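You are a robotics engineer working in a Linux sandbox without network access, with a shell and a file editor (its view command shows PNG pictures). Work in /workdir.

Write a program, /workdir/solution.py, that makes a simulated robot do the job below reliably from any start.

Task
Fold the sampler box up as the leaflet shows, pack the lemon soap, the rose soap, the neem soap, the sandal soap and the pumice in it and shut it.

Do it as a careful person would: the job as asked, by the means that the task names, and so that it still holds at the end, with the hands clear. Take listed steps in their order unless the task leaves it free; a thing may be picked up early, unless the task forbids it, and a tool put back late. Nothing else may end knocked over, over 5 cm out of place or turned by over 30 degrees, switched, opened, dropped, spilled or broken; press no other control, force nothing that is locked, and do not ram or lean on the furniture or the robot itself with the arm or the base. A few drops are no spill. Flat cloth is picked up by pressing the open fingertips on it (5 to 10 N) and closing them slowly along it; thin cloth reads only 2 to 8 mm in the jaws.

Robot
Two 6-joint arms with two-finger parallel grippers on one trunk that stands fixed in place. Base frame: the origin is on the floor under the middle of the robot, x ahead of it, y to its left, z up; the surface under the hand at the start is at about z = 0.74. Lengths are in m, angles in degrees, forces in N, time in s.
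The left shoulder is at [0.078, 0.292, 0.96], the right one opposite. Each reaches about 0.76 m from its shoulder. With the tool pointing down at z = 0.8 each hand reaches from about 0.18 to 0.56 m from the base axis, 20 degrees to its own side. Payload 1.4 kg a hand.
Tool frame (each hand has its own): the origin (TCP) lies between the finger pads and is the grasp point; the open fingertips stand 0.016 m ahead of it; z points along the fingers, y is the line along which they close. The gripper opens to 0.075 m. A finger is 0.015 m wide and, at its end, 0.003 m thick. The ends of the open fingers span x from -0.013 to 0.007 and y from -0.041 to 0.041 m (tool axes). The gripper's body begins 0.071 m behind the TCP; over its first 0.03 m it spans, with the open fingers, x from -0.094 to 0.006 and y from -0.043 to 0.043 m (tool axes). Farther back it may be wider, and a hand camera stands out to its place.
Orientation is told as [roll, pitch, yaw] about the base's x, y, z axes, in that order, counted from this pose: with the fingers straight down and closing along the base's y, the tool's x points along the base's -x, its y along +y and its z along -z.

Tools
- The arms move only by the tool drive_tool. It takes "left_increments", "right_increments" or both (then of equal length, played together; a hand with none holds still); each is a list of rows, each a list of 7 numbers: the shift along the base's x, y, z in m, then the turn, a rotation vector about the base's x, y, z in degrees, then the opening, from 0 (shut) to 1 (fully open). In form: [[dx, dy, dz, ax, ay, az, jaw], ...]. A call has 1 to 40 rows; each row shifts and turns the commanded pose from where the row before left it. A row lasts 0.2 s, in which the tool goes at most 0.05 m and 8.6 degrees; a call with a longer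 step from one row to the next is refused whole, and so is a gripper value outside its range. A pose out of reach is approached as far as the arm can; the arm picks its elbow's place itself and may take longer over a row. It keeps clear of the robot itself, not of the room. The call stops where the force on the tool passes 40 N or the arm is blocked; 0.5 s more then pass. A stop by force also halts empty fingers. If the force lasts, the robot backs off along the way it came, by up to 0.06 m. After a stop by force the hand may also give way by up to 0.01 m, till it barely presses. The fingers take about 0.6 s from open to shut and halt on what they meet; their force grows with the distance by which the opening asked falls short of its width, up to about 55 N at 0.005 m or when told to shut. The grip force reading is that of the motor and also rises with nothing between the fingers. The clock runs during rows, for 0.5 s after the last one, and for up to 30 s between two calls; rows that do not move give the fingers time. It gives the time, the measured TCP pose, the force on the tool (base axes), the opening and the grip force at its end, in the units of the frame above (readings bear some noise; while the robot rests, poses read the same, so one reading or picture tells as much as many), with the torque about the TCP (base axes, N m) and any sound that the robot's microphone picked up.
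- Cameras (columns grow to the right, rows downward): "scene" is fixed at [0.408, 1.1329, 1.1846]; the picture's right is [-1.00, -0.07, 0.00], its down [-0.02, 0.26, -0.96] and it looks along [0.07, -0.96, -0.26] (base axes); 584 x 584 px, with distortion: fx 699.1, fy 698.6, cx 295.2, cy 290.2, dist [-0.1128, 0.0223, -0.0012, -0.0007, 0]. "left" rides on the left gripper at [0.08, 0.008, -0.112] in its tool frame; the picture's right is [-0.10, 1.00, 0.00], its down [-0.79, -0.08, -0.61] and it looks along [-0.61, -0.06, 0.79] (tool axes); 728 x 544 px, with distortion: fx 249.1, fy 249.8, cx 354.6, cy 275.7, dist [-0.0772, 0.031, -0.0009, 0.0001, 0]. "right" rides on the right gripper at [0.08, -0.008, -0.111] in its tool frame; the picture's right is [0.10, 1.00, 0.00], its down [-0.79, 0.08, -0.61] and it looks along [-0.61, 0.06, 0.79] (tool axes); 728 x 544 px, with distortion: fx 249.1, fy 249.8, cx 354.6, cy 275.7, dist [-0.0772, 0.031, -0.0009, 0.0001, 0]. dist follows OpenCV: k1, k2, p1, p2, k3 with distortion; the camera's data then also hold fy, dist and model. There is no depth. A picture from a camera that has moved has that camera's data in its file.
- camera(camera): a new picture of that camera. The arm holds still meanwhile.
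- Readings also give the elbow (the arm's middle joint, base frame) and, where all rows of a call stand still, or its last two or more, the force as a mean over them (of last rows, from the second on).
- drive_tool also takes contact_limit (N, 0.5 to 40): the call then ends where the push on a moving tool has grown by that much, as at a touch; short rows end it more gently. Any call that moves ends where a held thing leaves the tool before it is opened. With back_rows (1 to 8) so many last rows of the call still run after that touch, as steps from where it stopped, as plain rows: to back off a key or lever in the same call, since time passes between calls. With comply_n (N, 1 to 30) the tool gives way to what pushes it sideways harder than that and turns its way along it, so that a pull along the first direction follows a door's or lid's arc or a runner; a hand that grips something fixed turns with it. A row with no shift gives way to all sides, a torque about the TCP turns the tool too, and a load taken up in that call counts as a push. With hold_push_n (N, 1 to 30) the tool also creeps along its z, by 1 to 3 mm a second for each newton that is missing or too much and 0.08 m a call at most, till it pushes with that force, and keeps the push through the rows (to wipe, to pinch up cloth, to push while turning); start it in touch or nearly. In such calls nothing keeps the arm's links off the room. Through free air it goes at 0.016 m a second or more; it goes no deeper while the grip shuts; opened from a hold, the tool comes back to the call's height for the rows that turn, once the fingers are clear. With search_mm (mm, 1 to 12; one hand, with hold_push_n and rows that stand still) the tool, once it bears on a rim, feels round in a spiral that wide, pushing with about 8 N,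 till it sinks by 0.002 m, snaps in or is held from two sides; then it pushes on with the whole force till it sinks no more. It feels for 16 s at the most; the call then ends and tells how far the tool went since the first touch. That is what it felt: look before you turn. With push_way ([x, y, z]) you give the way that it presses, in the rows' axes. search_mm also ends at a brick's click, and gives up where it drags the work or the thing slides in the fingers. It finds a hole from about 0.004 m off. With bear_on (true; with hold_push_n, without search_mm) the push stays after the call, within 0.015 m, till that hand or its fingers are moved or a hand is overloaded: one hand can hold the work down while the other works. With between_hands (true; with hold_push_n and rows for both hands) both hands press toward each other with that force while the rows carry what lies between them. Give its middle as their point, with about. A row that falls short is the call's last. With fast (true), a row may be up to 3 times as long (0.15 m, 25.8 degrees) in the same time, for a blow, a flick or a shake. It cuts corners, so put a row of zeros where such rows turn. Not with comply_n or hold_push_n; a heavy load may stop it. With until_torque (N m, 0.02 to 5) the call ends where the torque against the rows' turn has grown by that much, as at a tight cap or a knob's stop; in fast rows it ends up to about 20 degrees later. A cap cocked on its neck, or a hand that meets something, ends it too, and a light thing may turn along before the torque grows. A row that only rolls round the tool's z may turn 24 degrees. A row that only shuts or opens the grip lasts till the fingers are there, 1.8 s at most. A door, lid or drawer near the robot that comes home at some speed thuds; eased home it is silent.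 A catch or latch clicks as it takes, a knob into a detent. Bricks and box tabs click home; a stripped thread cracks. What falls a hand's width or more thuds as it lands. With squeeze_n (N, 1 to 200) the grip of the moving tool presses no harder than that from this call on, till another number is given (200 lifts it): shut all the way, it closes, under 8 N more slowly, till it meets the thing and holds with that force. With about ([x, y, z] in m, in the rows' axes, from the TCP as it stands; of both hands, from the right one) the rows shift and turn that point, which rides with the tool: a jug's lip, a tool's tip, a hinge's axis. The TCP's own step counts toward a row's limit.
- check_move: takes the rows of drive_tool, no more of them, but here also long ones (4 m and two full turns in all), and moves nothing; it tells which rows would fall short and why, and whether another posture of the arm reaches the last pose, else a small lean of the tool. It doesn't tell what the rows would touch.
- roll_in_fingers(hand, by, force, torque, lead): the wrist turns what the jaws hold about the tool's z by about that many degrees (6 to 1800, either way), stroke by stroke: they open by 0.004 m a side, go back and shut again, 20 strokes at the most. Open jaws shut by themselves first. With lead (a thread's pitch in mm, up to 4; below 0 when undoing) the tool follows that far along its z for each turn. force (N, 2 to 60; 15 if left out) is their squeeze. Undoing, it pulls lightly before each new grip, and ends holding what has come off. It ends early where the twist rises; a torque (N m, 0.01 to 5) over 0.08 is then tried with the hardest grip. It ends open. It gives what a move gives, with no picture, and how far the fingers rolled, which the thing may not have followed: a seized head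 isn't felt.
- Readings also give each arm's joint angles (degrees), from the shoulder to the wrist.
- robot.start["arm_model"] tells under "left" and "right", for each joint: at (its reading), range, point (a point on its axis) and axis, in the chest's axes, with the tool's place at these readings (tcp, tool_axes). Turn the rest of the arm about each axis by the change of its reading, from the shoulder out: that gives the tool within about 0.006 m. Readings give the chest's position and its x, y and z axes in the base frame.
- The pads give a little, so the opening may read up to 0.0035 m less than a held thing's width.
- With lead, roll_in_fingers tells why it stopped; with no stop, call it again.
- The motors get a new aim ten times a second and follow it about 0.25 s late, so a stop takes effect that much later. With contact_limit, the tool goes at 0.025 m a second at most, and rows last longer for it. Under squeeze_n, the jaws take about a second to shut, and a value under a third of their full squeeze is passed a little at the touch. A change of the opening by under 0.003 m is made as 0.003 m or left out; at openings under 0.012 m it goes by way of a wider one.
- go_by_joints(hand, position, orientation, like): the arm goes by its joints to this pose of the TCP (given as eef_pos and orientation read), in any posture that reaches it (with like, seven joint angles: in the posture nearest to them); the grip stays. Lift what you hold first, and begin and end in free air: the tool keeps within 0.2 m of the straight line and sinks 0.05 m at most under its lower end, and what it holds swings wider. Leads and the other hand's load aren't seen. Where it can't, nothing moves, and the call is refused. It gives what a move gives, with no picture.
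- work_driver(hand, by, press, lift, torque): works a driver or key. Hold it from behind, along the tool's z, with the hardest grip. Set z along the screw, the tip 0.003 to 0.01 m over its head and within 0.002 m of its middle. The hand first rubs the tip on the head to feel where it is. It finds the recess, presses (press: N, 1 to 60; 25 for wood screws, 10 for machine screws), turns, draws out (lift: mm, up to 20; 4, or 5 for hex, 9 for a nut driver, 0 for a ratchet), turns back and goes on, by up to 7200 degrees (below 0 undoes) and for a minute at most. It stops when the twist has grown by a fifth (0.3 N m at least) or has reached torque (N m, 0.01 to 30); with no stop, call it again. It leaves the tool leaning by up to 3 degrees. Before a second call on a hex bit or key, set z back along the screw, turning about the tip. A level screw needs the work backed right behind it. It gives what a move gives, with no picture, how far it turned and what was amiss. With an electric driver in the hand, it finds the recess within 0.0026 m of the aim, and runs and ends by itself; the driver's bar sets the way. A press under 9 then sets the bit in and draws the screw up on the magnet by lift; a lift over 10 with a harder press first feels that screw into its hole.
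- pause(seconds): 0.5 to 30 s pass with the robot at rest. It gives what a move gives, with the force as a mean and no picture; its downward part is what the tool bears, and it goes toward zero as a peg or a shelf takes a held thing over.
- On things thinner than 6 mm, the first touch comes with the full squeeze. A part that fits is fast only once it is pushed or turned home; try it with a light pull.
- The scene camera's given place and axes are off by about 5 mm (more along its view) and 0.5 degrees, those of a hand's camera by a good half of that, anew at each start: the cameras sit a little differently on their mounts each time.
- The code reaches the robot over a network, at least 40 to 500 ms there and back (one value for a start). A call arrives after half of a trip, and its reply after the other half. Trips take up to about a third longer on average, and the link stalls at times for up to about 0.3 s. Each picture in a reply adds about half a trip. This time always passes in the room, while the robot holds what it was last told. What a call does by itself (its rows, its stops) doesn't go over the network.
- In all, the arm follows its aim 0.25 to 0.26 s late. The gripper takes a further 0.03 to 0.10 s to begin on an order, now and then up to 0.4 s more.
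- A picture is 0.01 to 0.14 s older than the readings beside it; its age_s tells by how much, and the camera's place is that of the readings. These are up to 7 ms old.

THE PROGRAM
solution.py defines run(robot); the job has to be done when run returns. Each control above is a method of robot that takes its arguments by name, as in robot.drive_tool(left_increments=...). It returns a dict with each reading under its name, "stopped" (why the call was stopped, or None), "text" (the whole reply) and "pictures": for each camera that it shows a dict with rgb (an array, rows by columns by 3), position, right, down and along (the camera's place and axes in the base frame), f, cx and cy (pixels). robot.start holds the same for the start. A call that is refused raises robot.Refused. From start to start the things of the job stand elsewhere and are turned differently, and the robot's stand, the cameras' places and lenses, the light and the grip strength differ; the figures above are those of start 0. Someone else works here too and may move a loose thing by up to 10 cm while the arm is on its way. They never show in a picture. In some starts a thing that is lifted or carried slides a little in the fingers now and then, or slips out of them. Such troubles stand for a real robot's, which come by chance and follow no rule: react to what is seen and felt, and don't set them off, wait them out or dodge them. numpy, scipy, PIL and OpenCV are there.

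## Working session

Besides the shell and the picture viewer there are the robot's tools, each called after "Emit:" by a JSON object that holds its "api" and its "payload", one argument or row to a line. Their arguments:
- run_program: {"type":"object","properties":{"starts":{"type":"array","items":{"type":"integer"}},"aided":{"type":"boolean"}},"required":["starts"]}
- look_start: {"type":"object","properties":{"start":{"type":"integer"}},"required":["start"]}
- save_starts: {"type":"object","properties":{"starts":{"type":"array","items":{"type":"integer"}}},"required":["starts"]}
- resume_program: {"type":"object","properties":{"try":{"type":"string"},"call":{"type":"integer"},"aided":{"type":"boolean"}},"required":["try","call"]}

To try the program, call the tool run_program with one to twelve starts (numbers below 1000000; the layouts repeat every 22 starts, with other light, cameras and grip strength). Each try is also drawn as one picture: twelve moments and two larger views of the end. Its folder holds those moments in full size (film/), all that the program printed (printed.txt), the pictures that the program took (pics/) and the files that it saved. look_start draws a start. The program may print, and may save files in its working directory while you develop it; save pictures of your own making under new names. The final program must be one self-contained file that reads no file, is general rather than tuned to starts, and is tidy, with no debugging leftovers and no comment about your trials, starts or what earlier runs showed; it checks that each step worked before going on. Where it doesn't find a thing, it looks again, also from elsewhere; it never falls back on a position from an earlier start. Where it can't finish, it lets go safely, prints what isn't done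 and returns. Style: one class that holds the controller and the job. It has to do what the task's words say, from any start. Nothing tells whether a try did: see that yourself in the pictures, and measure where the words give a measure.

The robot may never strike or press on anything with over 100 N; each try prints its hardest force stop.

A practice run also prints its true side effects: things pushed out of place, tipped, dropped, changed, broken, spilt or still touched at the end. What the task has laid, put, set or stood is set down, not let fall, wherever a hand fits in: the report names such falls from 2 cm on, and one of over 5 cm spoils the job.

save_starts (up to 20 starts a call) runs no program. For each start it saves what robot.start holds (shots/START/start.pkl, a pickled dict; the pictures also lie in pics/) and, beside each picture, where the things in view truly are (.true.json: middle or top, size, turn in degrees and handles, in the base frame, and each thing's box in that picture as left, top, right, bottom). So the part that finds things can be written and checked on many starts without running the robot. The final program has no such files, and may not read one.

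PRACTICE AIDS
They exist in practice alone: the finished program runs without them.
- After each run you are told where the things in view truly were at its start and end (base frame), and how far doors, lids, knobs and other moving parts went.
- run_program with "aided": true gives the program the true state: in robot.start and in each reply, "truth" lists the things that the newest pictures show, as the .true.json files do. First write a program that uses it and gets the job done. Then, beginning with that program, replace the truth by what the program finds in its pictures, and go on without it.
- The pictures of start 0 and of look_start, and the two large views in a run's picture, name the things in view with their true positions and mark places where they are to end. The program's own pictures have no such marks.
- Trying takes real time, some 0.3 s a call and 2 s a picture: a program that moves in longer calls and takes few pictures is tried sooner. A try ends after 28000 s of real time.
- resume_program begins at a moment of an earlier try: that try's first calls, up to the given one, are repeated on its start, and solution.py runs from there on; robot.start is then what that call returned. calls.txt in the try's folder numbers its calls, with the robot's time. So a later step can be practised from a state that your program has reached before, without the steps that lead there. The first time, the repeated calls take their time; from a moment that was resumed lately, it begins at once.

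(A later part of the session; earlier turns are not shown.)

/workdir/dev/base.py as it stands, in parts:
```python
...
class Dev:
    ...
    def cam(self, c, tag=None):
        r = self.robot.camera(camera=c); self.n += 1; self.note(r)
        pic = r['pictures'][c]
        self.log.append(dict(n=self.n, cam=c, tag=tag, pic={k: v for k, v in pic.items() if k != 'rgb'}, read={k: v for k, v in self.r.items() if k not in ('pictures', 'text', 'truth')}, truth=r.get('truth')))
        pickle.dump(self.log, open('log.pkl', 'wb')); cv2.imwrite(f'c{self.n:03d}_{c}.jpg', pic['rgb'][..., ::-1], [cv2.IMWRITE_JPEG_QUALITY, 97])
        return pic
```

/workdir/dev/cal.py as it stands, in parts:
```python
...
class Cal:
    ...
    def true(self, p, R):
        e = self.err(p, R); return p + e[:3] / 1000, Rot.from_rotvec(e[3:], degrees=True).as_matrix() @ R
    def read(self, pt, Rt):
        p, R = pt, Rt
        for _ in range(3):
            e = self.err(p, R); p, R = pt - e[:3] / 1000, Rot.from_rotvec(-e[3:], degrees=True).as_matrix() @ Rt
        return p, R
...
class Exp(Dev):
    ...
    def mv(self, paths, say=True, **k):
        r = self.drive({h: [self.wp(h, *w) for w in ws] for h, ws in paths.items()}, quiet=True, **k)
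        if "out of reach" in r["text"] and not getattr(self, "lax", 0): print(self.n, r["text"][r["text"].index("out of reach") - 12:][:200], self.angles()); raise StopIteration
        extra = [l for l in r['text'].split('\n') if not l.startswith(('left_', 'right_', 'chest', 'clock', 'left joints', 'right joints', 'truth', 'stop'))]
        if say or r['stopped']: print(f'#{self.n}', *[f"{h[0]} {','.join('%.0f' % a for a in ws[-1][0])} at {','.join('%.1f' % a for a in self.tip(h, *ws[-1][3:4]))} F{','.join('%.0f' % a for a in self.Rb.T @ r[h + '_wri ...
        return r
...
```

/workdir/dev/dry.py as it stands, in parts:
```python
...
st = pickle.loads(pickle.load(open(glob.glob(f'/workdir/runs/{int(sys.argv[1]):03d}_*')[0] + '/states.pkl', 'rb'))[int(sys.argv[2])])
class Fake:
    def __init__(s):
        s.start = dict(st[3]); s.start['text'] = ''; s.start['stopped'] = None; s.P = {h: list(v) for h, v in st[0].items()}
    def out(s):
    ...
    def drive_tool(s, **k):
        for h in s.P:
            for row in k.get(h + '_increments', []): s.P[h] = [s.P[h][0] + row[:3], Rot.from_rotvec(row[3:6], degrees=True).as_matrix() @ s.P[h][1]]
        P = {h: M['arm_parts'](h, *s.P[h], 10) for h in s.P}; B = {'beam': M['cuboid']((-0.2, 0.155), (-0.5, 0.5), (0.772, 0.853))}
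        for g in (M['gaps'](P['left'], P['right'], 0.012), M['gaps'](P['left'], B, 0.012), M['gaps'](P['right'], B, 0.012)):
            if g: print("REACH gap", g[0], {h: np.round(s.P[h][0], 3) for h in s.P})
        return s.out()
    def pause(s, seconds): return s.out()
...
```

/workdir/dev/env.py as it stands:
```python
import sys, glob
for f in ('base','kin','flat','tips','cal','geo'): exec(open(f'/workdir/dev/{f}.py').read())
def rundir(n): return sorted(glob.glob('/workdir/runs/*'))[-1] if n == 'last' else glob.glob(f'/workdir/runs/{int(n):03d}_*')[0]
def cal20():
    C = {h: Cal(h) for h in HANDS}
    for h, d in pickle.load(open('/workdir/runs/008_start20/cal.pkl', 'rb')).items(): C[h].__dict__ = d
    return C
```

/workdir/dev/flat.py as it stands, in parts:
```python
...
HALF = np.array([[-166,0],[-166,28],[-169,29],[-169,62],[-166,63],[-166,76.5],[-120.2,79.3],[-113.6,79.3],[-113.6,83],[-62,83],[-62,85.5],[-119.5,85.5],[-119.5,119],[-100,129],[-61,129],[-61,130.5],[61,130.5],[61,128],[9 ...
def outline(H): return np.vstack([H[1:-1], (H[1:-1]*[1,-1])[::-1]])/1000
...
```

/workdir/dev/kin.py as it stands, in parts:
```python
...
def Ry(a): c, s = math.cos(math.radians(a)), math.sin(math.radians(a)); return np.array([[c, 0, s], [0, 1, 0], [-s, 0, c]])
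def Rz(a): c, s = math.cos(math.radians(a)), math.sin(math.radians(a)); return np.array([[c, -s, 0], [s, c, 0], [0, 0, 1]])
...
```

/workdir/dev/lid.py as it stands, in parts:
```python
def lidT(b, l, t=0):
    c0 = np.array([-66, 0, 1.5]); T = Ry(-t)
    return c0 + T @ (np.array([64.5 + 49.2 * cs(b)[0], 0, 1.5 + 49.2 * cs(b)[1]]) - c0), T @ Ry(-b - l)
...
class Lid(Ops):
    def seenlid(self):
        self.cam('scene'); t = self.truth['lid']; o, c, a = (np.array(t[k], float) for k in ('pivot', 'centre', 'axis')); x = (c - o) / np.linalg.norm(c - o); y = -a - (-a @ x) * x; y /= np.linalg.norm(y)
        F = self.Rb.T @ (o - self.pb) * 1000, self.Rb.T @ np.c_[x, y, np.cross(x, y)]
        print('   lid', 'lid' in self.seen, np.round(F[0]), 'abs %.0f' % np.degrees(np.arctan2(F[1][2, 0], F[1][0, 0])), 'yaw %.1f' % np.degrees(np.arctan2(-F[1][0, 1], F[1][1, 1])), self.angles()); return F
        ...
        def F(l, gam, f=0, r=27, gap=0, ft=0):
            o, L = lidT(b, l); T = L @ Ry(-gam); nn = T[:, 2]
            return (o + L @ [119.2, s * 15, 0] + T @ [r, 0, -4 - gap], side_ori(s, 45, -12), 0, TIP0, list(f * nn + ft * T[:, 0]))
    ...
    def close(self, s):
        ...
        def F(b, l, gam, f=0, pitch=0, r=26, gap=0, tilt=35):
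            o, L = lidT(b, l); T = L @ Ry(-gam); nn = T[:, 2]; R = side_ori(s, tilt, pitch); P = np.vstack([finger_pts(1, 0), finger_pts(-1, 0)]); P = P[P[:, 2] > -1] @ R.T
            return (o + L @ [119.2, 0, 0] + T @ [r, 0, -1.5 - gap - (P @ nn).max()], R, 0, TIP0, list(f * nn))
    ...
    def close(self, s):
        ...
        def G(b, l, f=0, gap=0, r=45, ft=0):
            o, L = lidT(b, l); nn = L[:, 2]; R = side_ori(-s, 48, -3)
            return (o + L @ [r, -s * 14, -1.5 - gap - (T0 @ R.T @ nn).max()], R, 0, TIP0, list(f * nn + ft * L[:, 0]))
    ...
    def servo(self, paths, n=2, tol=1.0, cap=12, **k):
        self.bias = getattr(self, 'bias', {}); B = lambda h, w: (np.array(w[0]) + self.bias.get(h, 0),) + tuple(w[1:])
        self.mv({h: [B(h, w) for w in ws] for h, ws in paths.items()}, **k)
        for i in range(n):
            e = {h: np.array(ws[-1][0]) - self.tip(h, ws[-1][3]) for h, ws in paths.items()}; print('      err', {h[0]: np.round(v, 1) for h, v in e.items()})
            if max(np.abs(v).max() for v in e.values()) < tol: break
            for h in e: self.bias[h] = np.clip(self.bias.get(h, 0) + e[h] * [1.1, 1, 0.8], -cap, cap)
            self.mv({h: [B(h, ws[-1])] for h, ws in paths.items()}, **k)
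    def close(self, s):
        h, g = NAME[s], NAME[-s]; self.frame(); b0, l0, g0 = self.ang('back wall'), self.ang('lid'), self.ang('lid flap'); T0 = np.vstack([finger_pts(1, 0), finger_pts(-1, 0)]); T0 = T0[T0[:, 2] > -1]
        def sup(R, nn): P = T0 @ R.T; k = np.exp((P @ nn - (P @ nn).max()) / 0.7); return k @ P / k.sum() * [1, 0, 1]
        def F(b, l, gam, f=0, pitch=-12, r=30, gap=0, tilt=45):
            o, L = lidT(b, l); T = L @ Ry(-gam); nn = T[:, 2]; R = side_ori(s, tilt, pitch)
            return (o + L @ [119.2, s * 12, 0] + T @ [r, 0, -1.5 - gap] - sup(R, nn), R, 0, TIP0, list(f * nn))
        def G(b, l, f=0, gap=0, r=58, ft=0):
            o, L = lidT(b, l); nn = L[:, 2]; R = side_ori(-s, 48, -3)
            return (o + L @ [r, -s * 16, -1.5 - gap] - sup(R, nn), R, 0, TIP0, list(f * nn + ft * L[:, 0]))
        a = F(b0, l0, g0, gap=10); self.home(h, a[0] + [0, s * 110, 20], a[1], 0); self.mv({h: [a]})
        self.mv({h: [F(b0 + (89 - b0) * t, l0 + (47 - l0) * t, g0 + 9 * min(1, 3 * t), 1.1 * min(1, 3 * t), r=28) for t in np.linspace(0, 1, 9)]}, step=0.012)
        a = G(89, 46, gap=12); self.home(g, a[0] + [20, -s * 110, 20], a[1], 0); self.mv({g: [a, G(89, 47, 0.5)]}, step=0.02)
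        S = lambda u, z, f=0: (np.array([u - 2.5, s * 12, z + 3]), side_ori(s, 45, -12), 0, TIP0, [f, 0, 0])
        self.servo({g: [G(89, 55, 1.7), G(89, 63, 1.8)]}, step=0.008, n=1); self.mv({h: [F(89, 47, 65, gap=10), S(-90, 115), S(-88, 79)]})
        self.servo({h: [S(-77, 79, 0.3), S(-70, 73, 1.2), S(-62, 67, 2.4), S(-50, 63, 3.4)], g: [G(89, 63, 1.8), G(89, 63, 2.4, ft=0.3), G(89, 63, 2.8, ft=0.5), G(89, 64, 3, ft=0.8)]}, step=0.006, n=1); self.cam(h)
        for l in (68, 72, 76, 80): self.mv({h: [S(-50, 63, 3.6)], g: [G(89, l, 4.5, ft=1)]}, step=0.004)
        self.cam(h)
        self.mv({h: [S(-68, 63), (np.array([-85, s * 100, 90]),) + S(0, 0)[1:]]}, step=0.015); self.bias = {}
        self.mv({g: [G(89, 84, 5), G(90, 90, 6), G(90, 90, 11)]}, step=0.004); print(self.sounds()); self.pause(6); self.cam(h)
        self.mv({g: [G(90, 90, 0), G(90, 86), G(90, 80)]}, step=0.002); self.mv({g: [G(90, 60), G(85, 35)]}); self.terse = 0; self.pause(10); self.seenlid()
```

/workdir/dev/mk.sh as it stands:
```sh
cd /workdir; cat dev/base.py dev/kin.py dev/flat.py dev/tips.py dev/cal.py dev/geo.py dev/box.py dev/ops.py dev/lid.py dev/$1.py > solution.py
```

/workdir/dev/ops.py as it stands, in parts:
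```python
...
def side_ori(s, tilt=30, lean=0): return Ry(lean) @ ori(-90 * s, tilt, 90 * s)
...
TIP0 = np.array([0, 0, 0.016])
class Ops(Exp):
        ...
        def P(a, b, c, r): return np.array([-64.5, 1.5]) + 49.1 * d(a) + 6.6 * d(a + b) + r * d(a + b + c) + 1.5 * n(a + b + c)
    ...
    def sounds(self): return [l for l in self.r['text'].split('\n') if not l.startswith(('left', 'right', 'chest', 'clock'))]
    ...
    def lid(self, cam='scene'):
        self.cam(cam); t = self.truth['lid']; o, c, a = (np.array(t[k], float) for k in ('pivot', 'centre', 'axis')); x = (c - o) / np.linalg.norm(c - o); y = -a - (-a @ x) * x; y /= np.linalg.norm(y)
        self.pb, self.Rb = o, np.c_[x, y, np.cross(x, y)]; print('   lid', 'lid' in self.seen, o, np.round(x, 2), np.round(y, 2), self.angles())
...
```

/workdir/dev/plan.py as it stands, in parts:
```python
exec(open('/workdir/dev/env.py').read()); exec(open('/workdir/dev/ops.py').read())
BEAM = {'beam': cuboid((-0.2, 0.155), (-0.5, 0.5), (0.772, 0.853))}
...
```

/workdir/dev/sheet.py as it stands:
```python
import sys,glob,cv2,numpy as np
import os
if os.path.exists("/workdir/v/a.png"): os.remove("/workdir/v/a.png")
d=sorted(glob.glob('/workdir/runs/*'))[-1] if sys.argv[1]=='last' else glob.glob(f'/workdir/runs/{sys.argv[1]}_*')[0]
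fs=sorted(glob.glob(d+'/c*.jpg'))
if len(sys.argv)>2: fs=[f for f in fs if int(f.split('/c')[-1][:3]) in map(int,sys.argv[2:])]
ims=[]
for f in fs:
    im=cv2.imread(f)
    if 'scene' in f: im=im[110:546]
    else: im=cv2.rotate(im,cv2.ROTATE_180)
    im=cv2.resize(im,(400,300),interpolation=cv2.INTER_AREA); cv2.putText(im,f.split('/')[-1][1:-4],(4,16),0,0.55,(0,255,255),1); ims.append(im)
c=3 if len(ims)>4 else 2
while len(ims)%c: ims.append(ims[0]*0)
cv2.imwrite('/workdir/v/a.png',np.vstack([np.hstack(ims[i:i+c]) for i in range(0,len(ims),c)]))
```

```bash
cd /workdir; cat $(ls -d runs/* | tail -1)/log.txt | cut -c1-190; python3 dev/sheet.py last
```

```text
#225 l 167,12,168 at 166.0,11.1,168.2 F-3,2,-1   B[359, -80, 741] -90 t0 BW=38 LLW=101 L=20 LF=56 RLW=101
#226 l -48,12,128 at -49.5,11.3,128.9 F1,-1,1   B[359, -80, 741] -90 t0 LLW=101 L=43 LF=70 RLW=101
#228 r 27,-16,95 at 28.7,-15.9,94.0 F1,0,2   B[359, -80, 741] -90 t0 BW=90 LLW=101 L=45 LF=67 RLW=101
#229 r 17,-16,82 at 19.7,-15.7,81.8 F2,0,2   B[359, -80, 741] -90 t0 BW=90 LLW=101 L=60 LF=56 RLW=101
      err {'r': array([-3.2, -0.3,  0.5])}
#230 r 13,-16,83 at 16.2,-16.3,81.0 F2,0,0   B[357, -81, 741] -90 t0 BW=90 LLW=101 L=62 LF=56 RLW=100
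#231 l -90,12,82 at -92.7,12.5,83.4 F1,0,0   B[357, -81, 741] -90 t0 BW=90 L=62 LF=56 RLW=100
#232 l -52,12,66 at -54.4,14.7,64.2 F-3,2,-1 r 12,-16,82 at 16.8,-15.1,81.2 F2,0,4   B[358, -79, 741] -91 t0 BW=90 LLW=101 L=62 LF=99 RLW=100
      err {'l': array([ 1.9, -2.7,  1.8]), 'r': array([-0.8, -0.9,  0.2])}
#233 l -50,9,67 at -53.5,14.5,64.1 F-3,1,-2 r 12,-17,82 at 16.6,-15.5,81.2 F3,-0,3   B[358, -79, 741] -91 t0 BW=90 LLW=101 L=62 LF=101 RLW=100
#235 l -52,12,66 at -54.2,16.7,63.0 F-0,-2,-2 r 14,-16,78 at 17.7,-14.5,79.3 F2,-1,7   B[359, -78, 741] -92 t0 LLW=101 L=65 LF=95 RLW=100
#236 l -52,12,66 at -55.2,18.6,61.4 F-3,-1,-3 r 12,-16,74 at 20.0,-13.6,77.0 F2,-2,10   B[360, -77, 741] -93 t0 BW=84 L=70 LF=88 RLW=100
#237 l -52,12,66 at -55.6,19.2,60.6 F-4,1,-2 r 11,-16,70 at 21.3,-11.9,74.9 F4,-2,8   B[360, -77, 741] -93 t0 BW=85 L=71 LF=87 RLW=100
#238 l -52,12,66 at -56.3,20.1,60.2 F-3,1,-2 r 10,-16,66 at 21.9,-10.7,72.7 F3,-2,10   B[360, -76, 741] -93 t0 BW=85 L=73 LF=86 RLW=100
#240 l -85,100,90 at -87.1,99.2,90.4 F0,-1,0   B[360, -76, 741] -93 t0 BW=90 L=82 LF=55 RLW=100
#241 r 7,-16,55 at 17.9,-13.0,56.8 F2,-1,12   B[360, -76, 741] -93 t0 BW=90 L=85 LF=34 RLW=100
[]
#242 pause 6 B[360, -76, 741] -93 t0 BW=90 L=86 LF=31 RLW=100
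#244 r 8,-16,65 at 9.0,-14.0,64.8 F0,-1,0   B[360, -76, 741] -93 t0 BW=90 L=82 LF=46 RLW=100
#245 r 43,-16,105 at 44.5,-14.8,103.9 F-1,-0,1   B[360, -76, 741] -93 t0 BW=71 LLW=101 L=58 LF=46 RLW=100
#246 pause 10 B[360, -76, 741] -93 t0 BW=70 LFE=90 LLW=101 L=58 LF=46 RBE=90 RLW=100 RS=91 WT=80
   lid True [82. -1. 48.] abs 128 yaw -3.3 B[360, -76, 741] -93 t0 BW=70 LFE=90 LLW=101 L=58 LF=46 RBE=90 RLW=100 RS=91 WT=80
```

View /workdir/v/a.png

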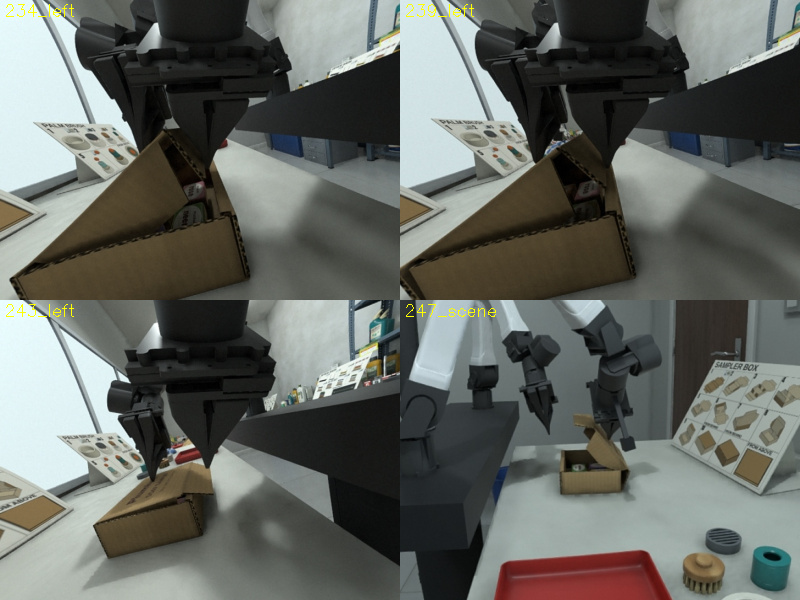

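```bash
cd /workdir
python3 - <<'E'
s=open('dev/lid.py').read(); i=s.rindex('        S = lambda u, z, f=0: (np.array([u - 2.5'); a=s[:i].replace('r=58, ft=0','r=42, ft=0').replace('-s * 16, -1.5','-s * 28, -1.5')
b='''        def K(l, gam, f=(0, 0), r=29, sr=78, up=0, more=0, b=89, A=None):
            o, L = lidT(b, l); B = o + L @ [sr, 0, -1.5]; A = o + L @ ([119.2, 0, 0] + Ry(-gam) @ [r, 0, -1.5]) if A is None else np.array(A); d = B - A; w = np.linalg.norm(d)
            return ((A + B) / 2 + [0, s * 12, up], side_ori(s, 42, -np.degrees(np.arctan2(d[2], d[0]))), min(1, w / 75), np.array([0.004, 0, 0.016]), [f[0], 0, -f[1]])
        S = lambda u, z=38, f=0: (np.array([u, -s * 5, z]), side_ori(-s, 40, 3), 0, TIP0, [-f, 0, 0])
        self.servo({g: [G(89, 54, 2.3), G(89, 61, 2.4)]}, step=0.008, n=1); self.mv({h: [F(89, 47, 65, gap=10), K(63, 56, up=30), K(63, 56, up=8)]}); self.mv({h: [K(63, 56, (-0.5, 1))]}, step=0.004); self.bias = {}
        self.mv({g: [G(89, 61, gap=12), S(92, 75), S(84)]}); self.mv({g: [S(72, f=0.5)]}, step=0.006); self.cam(h)
        self.servo({h: [K(63, 68, (0.2, 1)), K(64, 80, (1, 1)), K(64, 92, (2, 1)), K(65, 105, (3.2, 1))], g: [S(71, f=f) for f in (0.8, 1.4, 2.3, 3.3)]}, step=0.004, n=1); self.cam(h)
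        self.servo({h: [K(69, 105, (3.2, 1.5)), K(73, 104, (3.2, 1.5))], g: [S(71, f=3.3)]}, step=0.004, n=1); self.cam(h); self.bias = {}
        self.mv({h: [K(74, 0, (0, 2.5), A=(-68, 0, 60))], g: [S(71, f=1.5)]}, step=0.004); self.mv({h: [K(82, 0, (0, 3), A=(-72, 0, 57)), K(90, 0, (0, 4), A=(-74, 0, 53)), K(90, 0, (0, 8), A=(-74, 0, 53))]}, step=0.004); print(self.sounds()); self.pause(6); self.cam(h)
        self.mv({g: [S(74), S(90)]}, step=0.005); self.mv({h: [K(l, 0, A=(-74, 0, z)) for l, z in ((90, 53), (86, 60), (80, 70))]}, step=0.003); self.mv({h: [K(80, 0, A=(-74, 0, 70), up=70)]}); self.terse = 0; self.pause(10); self.seenlid()
'''
open('dev/lid.py','w').write(a+b)
s=open('dev/dry.py').read()
s=s.replace("s.P = {h: list(v)","s.w = {h: 10 for h in st[0]}; s.P = {h: list(v)").replace("@ s.P[h][1]]\n","@ s.P[h][1]]; s.w[h] = row[6] * 75\n").replace("*s.P[h], 10)","*s.P[h], s.w[h])")
open('dev/dry.py','w').write(s)
E
sh dev/mk.sh e35; python3 dev/dry.py 63 223 | head -20
```

```text
REACH gap (np.float64(1.9), 'finger1_2', 'finger1_3') {'left': array([ 0.32 , -0.077,  0.87 ]), 'right': array([ 0.393, -0.119,  0.821])}
REACH gap (np.float64(2.5), 'finger1_2', 'finger1_3') {'left': array([ 0.318, -0.076,  0.86 ]), 'right': array([ 0.393, -0.119,  0.821])}
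```

```bash
cd /workdir; sed -i 's/(A + B) \/ 2 + \[0, s \* 12, up\], side_ori(s, 42,/(A + B) \/ 2 + [0, s * 20, up], side_ori(s, 45,/; s/np.array(\[u, -s \* 5, z\]), side_ori(-s, 40, 3)/np.array([u, s * 20, z]), side_ori(-s, 35, 3)/; s/-s \* 28, -1.5/-s * 42, -1.5/' dev/lid.py; sh dev/mk.sh e35; python3 dev/dry.py 63 223 | head -20
```

```text
reach ok
```

Emit:
{"api": "resume_program", "payload": {
  "try": "063_start20",
  "call": 223,
  "aided": true
}}

```text
start 20: the program ran to its end; ended at 541 s after 27 calls; force stops 0; side effects: sampler flap is still touched; picture: runs/069_start20/film.png
truly, at the start (base frame, m): sampler box middle [0.349, -0.086, 0.741], turned -91.0 degrees; lemon soap middle [0.315, 0.197, 0.749], turned 10.0 degrees; sampler box inside top [0.35, -0.086, 0.743], turned -91.0 degrees; rose soap middle [0.394, -0.285, 0.749], turned 177.0 degrees; neem soap middle [0.589, 0.128, 0.749], turned 51.0 degrees; sandal soap middle [0.283, -0.295, 0.749], turned -59.0 degrees; pumice middle [0.36, 0.101, 0.749], turned -167.0 degrees; sampler box right side middle [0.347, -0.192, 0.741], turned to -0.0 degrees (shut 90.0, open 0.0); sampler box left front ear middle [0.26, 0.022, 0.741], turned to -0.0 degrees (shut 90.0, open 0.0); sampler box left side middle [0.35, 0.021, 0.741], turned to -0.0 degrees (shut 90.0, open 0.0); sampler box right front ear middle [0.257, -0.19, 0.741], turned to -0.0 degrees (shut 90.0, open 0.0); sampler box right back ear middle [0.436, -0.193, 0.741], turned to 0.0 degrees (shut 90.0, open 0.0); sampler box front wall middle [0.259, -0.084, 0.741], turned to -0.0 degrees (shut 90.0, open 0.0); sampler box back wall middle [0.438, -0.087, 0.741], turned to -0.0 degrees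 (shut 90.0, open 0.0); sampler box wall top middle [0.232, -0.084, 0.741], turned to -0.0 degrees (shut 90.0, open 0.0); sampler box inner wall middle [0.204, -0.083, 0.741], turned to 0.0 degrees (shut 90.0, open 0.0)
truly, at the end (base frame, m): sampler box middle [0.359, -0.081, 0.741], turned -90.0 degrees; lemon soap middle [0.387, -0.08, 0.752], turned 0.0 degrees; rose soap middle [0.332, -0.108, 0.752], turned 90.0 degrees; neem soap middle [0.335, -0.048, 0.752], turned 90.0 degrees; sandal soap middle [0.383, -0.121, 0.752], turned 0.0 degrees; pumice middle [0.387, -0.037, 0.752], turned -180.0 degrees; sampler box back wall middle [0.429, -0.081, 0.765], turned to 76.1 degrees (shut 90.0, open 0.0); sampler box lid flap middle [0.332, -0.08, 0.876], turned to 39.3 degrees (shut 90.0, open 0.0); sampler box left back ear middle [0.421, -0.027, 0.766], turned to 88.9 degrees (shut 90.0, open 0.0); sampler box lid middle [0.394, -0.081, 0.832], turned to 58.3 degrees (shut 90.0, open 0.0); sampler box right back ear middle [0.42, -0.134, 0.766], turned to 89.3 degrees (shut 90.0, open 0.0); sampler box left lid wing middle [0.379, -0.007, 0.821], turned to 100.8 degrees (shut 90.0, open 0.0); sampler box wall top middle [0.297, -0.08, 0.791], turned to 80.6 degrees (shut 90.0, open 0.0); sampler box left side middle [0.359, 0.001, 0.766], turned to 90.5 degrees (shut 90.0, open 0.0); sampler box right lid wing middle [0.378, -0.154, 0.821], turned to 100.5 degrees (shut 90.0, open 0.0); sampler box inner wall middle [0.301, -0.08, 0.767], turned to 98.5 degrees (shut 90.0, open 0.0)
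truly, parts that move: sampler box right side turns from 90 (shut) to 0 (open) degrees: -0 at the start, -0 to 90.9 on the way, 90.9 at the end; sampler box left front ear turns from 90 (shut) to 0 (open) degrees: -0 at the start, -0 to 89.6 on the way, 89.6 at the end; sampler box left side turns from 90 (shut) to 0 (open) degrees: -0 at the start, -0 to 90.5 on the way, 90.5 at the end; sampler box right front ear turns from 90 (shut) to 0 (open) degrees: -0 at the start, -0 to -0 on the way, -0 at the end; sampler box right back ear turns from 90 (shut) to 0 (open) degrees: 0 at the start, 0 to 90.1 on the way, 89.3 at the end; sampler box front wall turns from 90 (shut) to 0 (open) degrees: -0 at the start, -0 to 89.5 on the way, 89.5 at the end; sampler box back wall turns from 90 (shut) to 0 (open) degrees: -0 at the start, -0 to 90.5 on the way, 76.1 at the end; sampler box wall top turns from 90 (shut) to 0 (open) degrees: -0 at the start, -0 to 80.6 on the way, 80.6 at the end
```

```bash
cd /workdir; cat $(ls -d runs/* | tail -1)/log.txt | cut -c1-190; python3 dev/sheet.py last
```

```text
#225 l 167,12,168 at 166.5,11.1,167.8 F-3,2,-1   B[359, -80, 741] -90 t0 BW=38 LLW=101 L=20 LF=56 RLW=101
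#226 l -48,12,128 at -49.0,11.2,128.8 F1,0,2   B[359, -80, 741] -90 t0 LLW=101 L=43 LF=71 RLW=101
#228 r 38,-42,84 at 40.0,-41.9,83.0 F-1,1,-0   B[359, -80, 741] -90 t0 BW=90 LLW=101 L=44 LF=68 RLW=101
#229 r 31,-42,76 at 34.9,-41.5,75.5 F1,-1,4   B[359, -80, 741] -90 t0 BW=90 LLW=101 L=56 LF=56 RLW=101
      err {'r': array([-3.4, -0.5,  0.6])}
#230 r 28,-42,77 at 31.8,-41.6,75.1 F4,-0,2   B[357, -80, 741] -91 t0 BW=90 LLW=101 L=58 LF=56 RLW=101
#231 l -35,20,99 at -35.4,20.8,100.4 F-0,1,2   B[357, -80, 741] -91 t0 BW=90 LLW=101 L=58 LF=56 RLW=101
#232 l -35,20,91 at -37.5,20.1,92.0 F-1,1,0   B[357, -80, 741] -91 t0 BW=90 LLW=101 L=61 LF=56 RLW=101
#233 r 84,20,38 at 84.2,19.7,36.1 F-1,-1,0   B[357, -79, 741] -91 t0 BW=90 LLW=101 L=62 LF=57
#234 r 72,20,38 at 70.3,19.0,34.8 F1,-0,0   B[357, -79, 741] -91 t0 BW=90 LLW=101 L=62 LF=57
#236 l -26,20,80 at -29.9,22.0,79.2 F-2,-1,1 r 71,20,38 at 67.9,19.3,35.5 F0,-1,0   B[357, -79, 741] -91 t0 BW=90 LLW=101 L=67 LF=94
      err {'l': array([ 3.5, -2. ,  1.3]), 'r': array([3.1, 0.7, 2.5])}
#237 l -23,18,82 at -26.4,20.1,79.6 F-4,3,1 r 74,21,40 at 70.8,19.8,37.5 F1,-1,0   B[359, -80, 741] -90 t0 BW=89 LLW=101 L=67 LF=96
#239 l -26,18,69 at -27.6,18.8,68.4 F-2,-0,0 r 74,21,40 at 71.4,20.0,37.7 F1,-1,-0   B[360, -80, 741] -90 t0 BW=89 LLW=101 L=73 LF=102
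      err {'l': array([-2.3,  1.2, -0.9]), 'r': array([-0.4,  0. ,  0.3])}
#240 l -29,19,68 at -28.6,19.5,68.7 F-1,-2,1 r 74,21,40 at 71.2,20.5,37.9 F2,-0,1   B[360, -80, 741] -90 t0 BW=89 LLW=101 L=73 LF=100
#242 l -38,20,67 at -41.4,21.7,65.8 F-1,-1,1 r 71,20,38 at 70.5,20.1,36.7 F3,0,2   B[359, -80, 741] -90 t0 BW=90 L=74 LF=66
#243 l -43,20,53 at -44.7,21.6,53.1 F-1,3,10   B[359, -80, 741] -90 t0 BW=90 L=87 LF=22
[]
#244 pause 6 B[359, -80, 741] -90 t0 BW=90 L=87 LF=19
#246 r 90,20,38 at 88.4,20.1,36.4 F-0,-0,-0   B[359, -80, 741] -90 t0 BW=90 LLW=101 L=87 LF=18
#247 l -42,20,69 at -41.7,19.2,70.0 F0,-0,-0   B[359, -81, 741] -90 t0 BW=90 LLW=101 L=78 LF=35
#248 l -42,20,139 at -43.5,19.6,137.4 F-0,0,-0   B[359, -81, 741] -90 t0 BW=77 LLW=101 L=58 LF=39 RLW=100
#249 pause 10 B[359, -81, 741] -90 t0 BW=76 LBE=89 LLW=101 LS=90 L=58 LF=39 RBE=89 RLW=100 WT=81
   lid True [76. -1. 49.] abs 134 yaw -0.3 B[359, -81, 741] -90 t0 BW=76 LBE=89 LLW=101 LS=90 L=58 LF=39 RBE=89 RLW=100 WT=81
```

View /workdir/v/a.png

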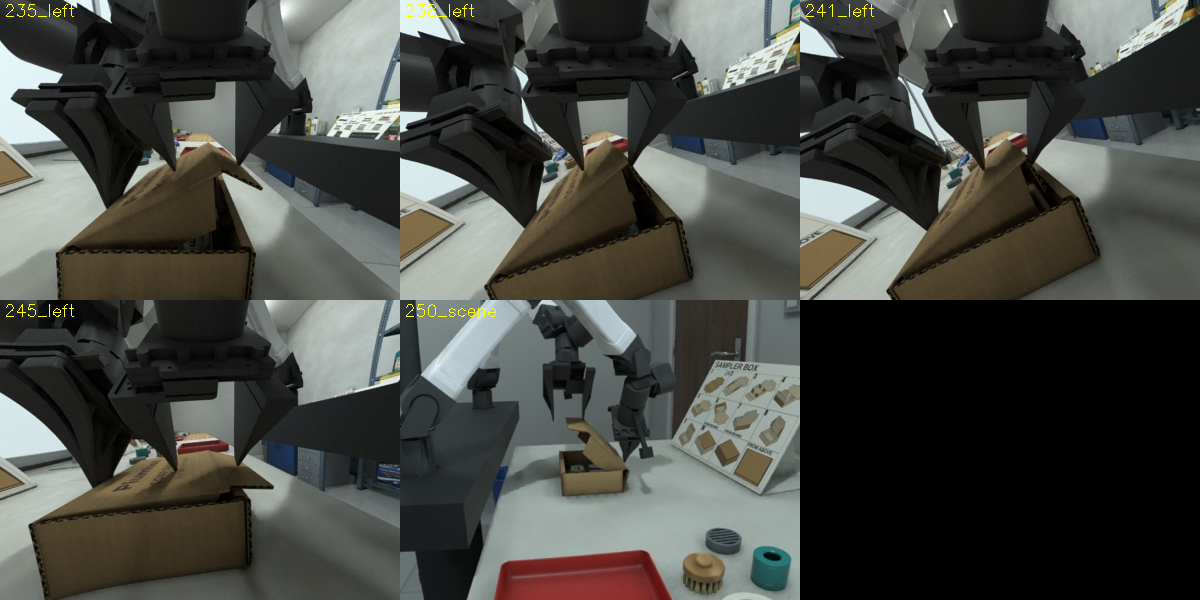

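```bash
cd /workdir; python3 - <<'E'
s=open('dev/lid.py').read(); i=s.rindex('        self.servo({h: [K(69, 105'); a=s[:i].replace('r=29, sr=78','r=27, sr=78')
b='''        self.mv({h: [K(69, 105, (3.2, 1.5)), K(73, 103, (3.2, 1.5)), K(78, 0, (3.2, 3), A=(-54, 0, 55))], g: [S(71, f=3.3)]}, step=0.003); self.cam(h); self.bias = {}
        self.mv({h: [K(80, 0, (1.5, 3.5), A=(-58, 0, 55)), K(82, 0, (0, 3.5), A=(-63, 0, 55))], g: [S(71, f=1.5)]}, step=0.0015); self.mv({h: [K(86, 0, (0, 3), A=(-69, 0, 55)), K(90, 0, (0, 4), A=(-73, 0, 53)), K(90, 0, (0, 8), A=(-73, 0, 53))]}, step=0.003); print(self.sounds()); self.pause(6); self.cam(h)
        self.mv({g: [S(74), S(90)]}, step=0.005); self.mv({h: [K(l, 0, A=(-74, 0, z)) for l, z in ((90, 53), (86, 60), (80, 70))]}, step=0.003); self.mv({h: [K(80, 0, A=(-74, 0, 70), up=70)]}); self.terse = 0; self.pause(10); self.seenlid()
'''
open('dev/lid.py','w').write(a+b)
E
sh dev/mk.sh e35; python3 dev/dry.py 63 223 | head -20
```

```text
reach ok
```

Emit:
{"api": "resume_program", "payload": {
  "try": "063_start20",
  "call": 223,
  "aided": true
}}

```text
start 20: the program ran to its end; ended at 542 s after 26 calls; force stops 0; side effects: none; picture: runs/070_start20/film.png
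truly, at the start (base frame, m): sampler box middle [0.349, -0.086, 0.741], turned -91.0 degrees; lemon soap middle [0.315, 0.197, 0.749], turned 10.0 degrees; sampler box inside top [0.35, -0.086, 0.743], turned -91.0 degrees; rose soap middle [0.394, -0.285, 0.749], turned 177.0 degrees; neem soap middle [0.589, 0.128, 0.749], turned 51.0 degrees; sandal soap middle [0.283, -0.295, 0.749], turned -59.0 degrees; pumice middle [0.36, 0.101, 0.749], turned -167.0 degrees; sampler box right side middle [0.347, -0.192, 0.741], turned to -0.0 degrees (shut 90.0, open 0.0); sampler box left front ear middle [0.26, 0.022, 0.741], turned to -0.0 degrees (shut 90.0, open 0.0); sampler box left side middle [0.35, 0.021, 0.741], turned to -0.0 degrees (shut 90.0, open 0.0); sampler box right front ear middle [0.257, -0.19, 0.741], turned to -0.0 degrees (shut 90.0, open 0.0); sampler box right back ear middle [0.436, -0.193, 0.741], turned to 0.0 degrees (shut 90.0, open 0.0); sampler box front wall middle [0.259, -0.084, 0.741], turned to -0.0 degrees (shut 90.0, open 0.0); sampler box back wall middle [0.438, -0.087, 0.741], turned to -0.0 degrees (shut 90.0, open 0.0); sampler box wall top middle [0.232, -0.084, 0.741], turned to -0.0 degrees (shut 90.0, open 0.0); sampler box inner wall middle [0.204, -0.083, 0.741], turned to 0.0 degrees (shut 90.0, open 0.0)
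truly, at the end (base frame, m): sampler box middle [0.357, -0.087, 0.741], turned -88.0 degrees; sampler box back wall middle [0.423, -0.084, 0.766], turned to 87.7 degrees (shut 90.0, open 0.0); sampler box left back ear middle [0.417, -0.031, 0.766], turned to 89.5 degrees (shut 90.0, open 0.0); sampler box right back ear middle [0.421, -0.138, 0.766], turned to 89.5 degrees (shut 90.0, open 0.0); sampler box lid middle [0.364, -0.087, 0.787], turned to 95.5 degrees (shut 90.0, open 0.0); sampler box left lid wing middle [0.359, -0.013, 0.769], turned to 100.5 degrees (shut 90.0, open 0.0); sampler box wall top middle [0.296, -0.09, 0.791], turned to 80.6 degrees (shut 90.0, open 0.0); sampler box left side middle [0.354, -0.006, 0.766], turned to 90.5 degrees (shut 90.0, open 0.0); sampler box right lid wing middle [0.366, -0.161, 0.769], turned to 100.3 degrees (shut 90.0, open 0.0); sampler box inner wall middle [0.3, -0.089, 0.767], turned to 98.5 degrees (shut 90.0, open 0.0); sampler box front wall middle [0.293, -0.09, 0.766], turned to 89.5 degrees (shut 90.0, open 0.0); sampler box lid flap middle [0.304, -0.089, 0.764], turned to 84.2 degrees (shut 90.0, open 0.0); sampler box right side middle [0.361, -0.168, 0.766], turned to 90.9 degrees (shut 90.0, open 0.0); sampler box right front ear middle [0.298, -0.141, 0.766], turned to 89.6 degrees (shut 90.0, open 0.0); sampler leaflet middle [0.769, -0.017, 0.873], turned -83.0 degrees; drain grid middle [0.535, -0.395, 0.748], turned -90.0 degrees
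truly, parts that move: sampler box right side turns from 90 (shut) to 0 (open) degrees: -0 at the start, -0 to 90.9 on the way, 90.9 at the end; sampler box left front ear turns from 90 (shut) to 0 (open) degrees: -0 at the start, -0 to 89.6 on the way, 89.6 at the end; sampler box left side turns from 90 (shut) to 0 (open) degrees: -0 at the start, -0 to 90.5 on the way, 90.5 at the end; sampler box right front ear turns from 90 (shut) to 0 (open) degrees: -0 at the start, -0 to 89.6 on the way, 89.6 at the end; sampler box right back ear turns from 90 (shut) to 0 (open) degrees: 0 at the start, 0 to 90.1 on the way, 89.5 at the end; sampler box front wall turns from 90 (shut) to 0 (open) degrees: -0 at the start, -0 to 89.5 on the way, 89.5 at the end; sampler box back wall turns from 90 (shut) to 0 (open) degrees: -0 at the start, -0 to 90.5 on the way, 87.7 at the end; sampler box wall top turns from 90 (shut) to 0 (open) degrees: -0 at the start, -0 to 80.6 on the way, 80.6 at the end
```

```bash
cd /workdir; tail -n +6 $(ls -d runs/* | tail -1)/log.txt | cut -c1-190; python3 dev/sheet.py last
```

```text
#230 r 28,-43,77 at 31.5,-41.9,75.3 F2,0,1   B[356, -81, 741] -91 t0 BW=90 LLW=101 L=58 LF=56 RLW=101
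#231 l -34,20,100 at -34.7,20.8,101.1 F0,0,2   B[356, -81, 741] -91 t0 BW=90 LLW=101 L=58 LF=56 RLW=101
#232 l -34,20,92 at -36.1,19.8,93.0 F1,0,1   B[356, -81, 741] -91 t0 BW=90 LLW=101 L=61 LF=56 RLW=101
#233 r 84,20,38 at 84.7,16.8,35.5 F1,-1,0   B[352, -85, 741] -90 t0 BW=90 LLW=101 L=65 LF=56
#234 r 72,20,38 at 70.6,18.2,34.5 F1,0,-1   B[352, -85, 741] -90 t0 BW=90 LLW=101 L=64 LF=56
#236 l -26,20,81 at -30.9,23.8,79.1 F-3,-2,0 r 71,20,38 at 67.8,18.8,35.0 F4,0,-0   B[353, -85, 741] -90 t0 BW=86 LLW=101 L=72 LF=93
      err {'l': array([ 4.7, -3.8,  2.4]), 'r': array([3.2, 1.2, 3. ])}
#237 l -21,16,83 at -25.3,18.9,81.3 F-4,3,2 r 75,21,40 at 72.6,20.5,37.8 F2,-2,-2   B[358, -88, 741] -87 t0 BW=85 LLW=101 L=71 LF=94
#239 l -32,20,62 at -31.2,17.4,66.6 F-2,-1,2 r 71,20,38 at 72.2,20.0,37.0 F3,1,3   B[359, -88, 741] -88 t0 BW=86 LLW=101 L=78 LF=93
#241 l -37,20,60 at -35.2,20.3,60.1 F-0,0,2 r 71,20,38 at 72.0,20.3,37.0 F0,0,0   B[358, -88, 741] -88 t0 BW=87 LLW=100 L=83 LF=93
#242 l -43,20,53 at -48.8,26.8,46.4 F1,-1,3   B[357, -87, 741] -88 t0 BW=88 LLW=100 L=95 LF=85
[]
#243 pause 6 B[357, -87, 741] -88 t0 BW=88 LLW=100 L=95 LF=85
#245 r 90,20,38 at 90.8,19.9,37.0 F-2,0,-0   B[357, -87, 741] -88 t0 BW=88 LLW=100 L=96 LF=84
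#246 l -42,20,69 at -44.4,19.6,69.1 F0,-1,-1   B[357, -87, 741] -88 t0 BW=88 LLW=100 L=96 LF=84
#247 l -42,20,139 at -45.0,20.1,137.4 F-1,0,-1   B[357, -87, 741] -88 t0 BW=88 LLW=100 L=96 RLW=100
#248 pause 10 B[357, -87, 741] -88 t0 BW=88 IW=98 LBE=90 LLW=100 LS=90 L=96 RBE=90 RLW=100 WT=81
   lid True [65. -4. 50.] abs -177 yaw 2.9 B[357, -87, 741] -88 t0 BW=88 IW=98 LBE=90 LLW=100 LS=90 L=96 RBE=90 RLW=100 WT=81
```

View /workdir/v/a.png

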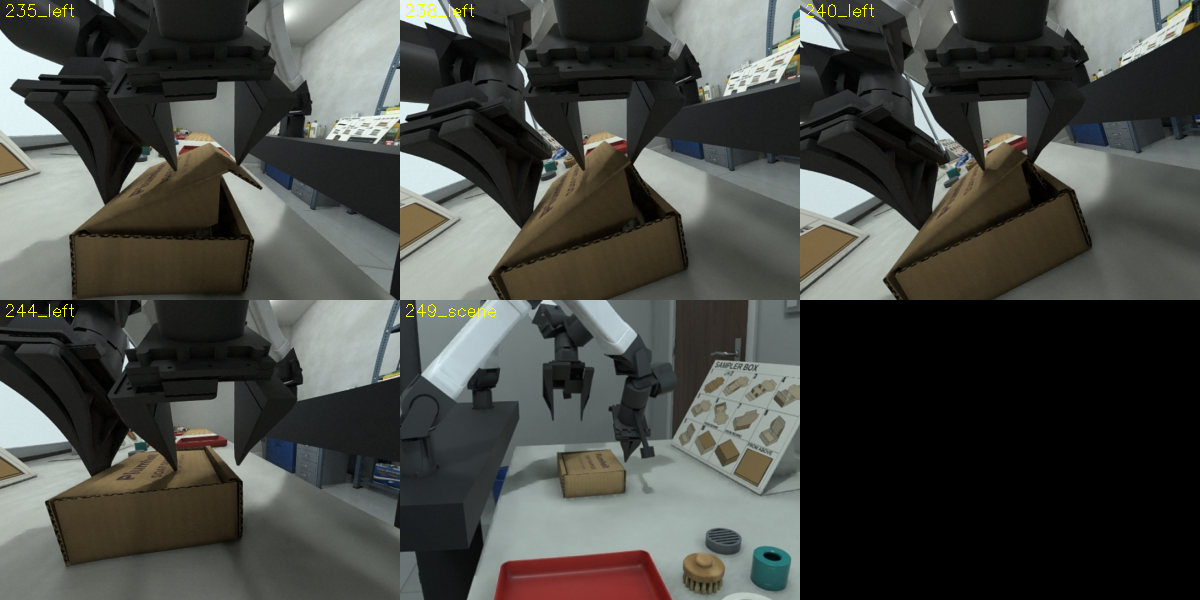

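```bash
cd /workdir
cat > /tmp/maps.py <<'E'
import json,glob,cv2,numpy as np
exec(open('/workdir/dev/env.py').read())
ims=[];L={}
for n in range(22):
    T={}
    for f in glob.glob(f'/workdir/shots/{n}/pics/*.true.json'):
        d=json.load(open(f)); d=d if isinstance(d,list) else d.get('things',d)
        for t in d: T[t['name']]=t
    L[n]=T
    im=np.full((230,330,3),255,np.uint8); P=lambda p:np.int32(np.c_[165-np.atleast_2d(p)[:,1]*280,260-np.atleast_2d(p)[:,0]*280])
    b=T['sampler box']; O=outline(HALF)@Rz(b['yaw']+90)[:2,:2].T+b['centre'][:2]; cv2.fillPoly(im,[P(O)],(120,170,200))
    for k,t in T.items():
        if k.startswith('sampler box') or 'size' not in t or 'centre' not in t: continue
        c=np.array([[1,1],[1,-1],[-1,-1],[-1,1]])*np.array(t['size'][:2])/2@Rz(t.get('yaw',0))[:2,:2].T+t['centre'][:2]
        soap='soap' in k and 'dish' not in k or k=='pumice'
        cv2.fillPoly(im,[P(c)],(0,160,0)) if soap else cv2.polylines(im,[P(c)],True,(0,0,220),1)
    for y in(-.3,0,.3): cv2.line(im,tuple(P([.16,y])[0]),tuple(P([.9,y])[0]),(200,200,200))
    for x in(.16,.36,.56): cv2.line(im,tuple(P([x,-.6])[0]),tuple(P([x,.6])[0]),(200,200,200))
    cv2.putText(im,str(n),(3,18),0,.6,(0,0,0),2); cv2.rectangle(im,(0,0),(329,229),(0,0,0)); ims.append(im)
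pickle.dump(L,open('/workdir/dev/layouts.pkl','wb'))
ims+=[ims[0]*0]*2
cv2.imwrite('/workdir/v/a.png',np.vstack([np.hstack(ims[i:i+4]) for i in range(0,24,4)]))
print({k:(v.get('size'),v.get('centre')) for k,v in L[0].items() if not k.startswith('sampler box ')})
E
python3 /tmp/maps.py
```

```text
{'sampler box': ([0.163, 0.129, 0.003], [0.43, -0.001, 0.741]), 'lemon soap': ([0.052, 0.034, 0.018], [0.334, 0.197, 0.749]), 'rose soap': ([0.052, 0.034, 0.018], [0.461, -0.211, 0.749]), 'neem soap': ([0.052, 0.034, 0.018], [0.627, 0.235, 0.749]), 'sandal soap': ([0.052, 0.034, 0.018], [0.368, -0.192, 0.749]), 'pumice': ([0.052, 0.034, 0.018], [0.493, 0.192, 0.749])}
```

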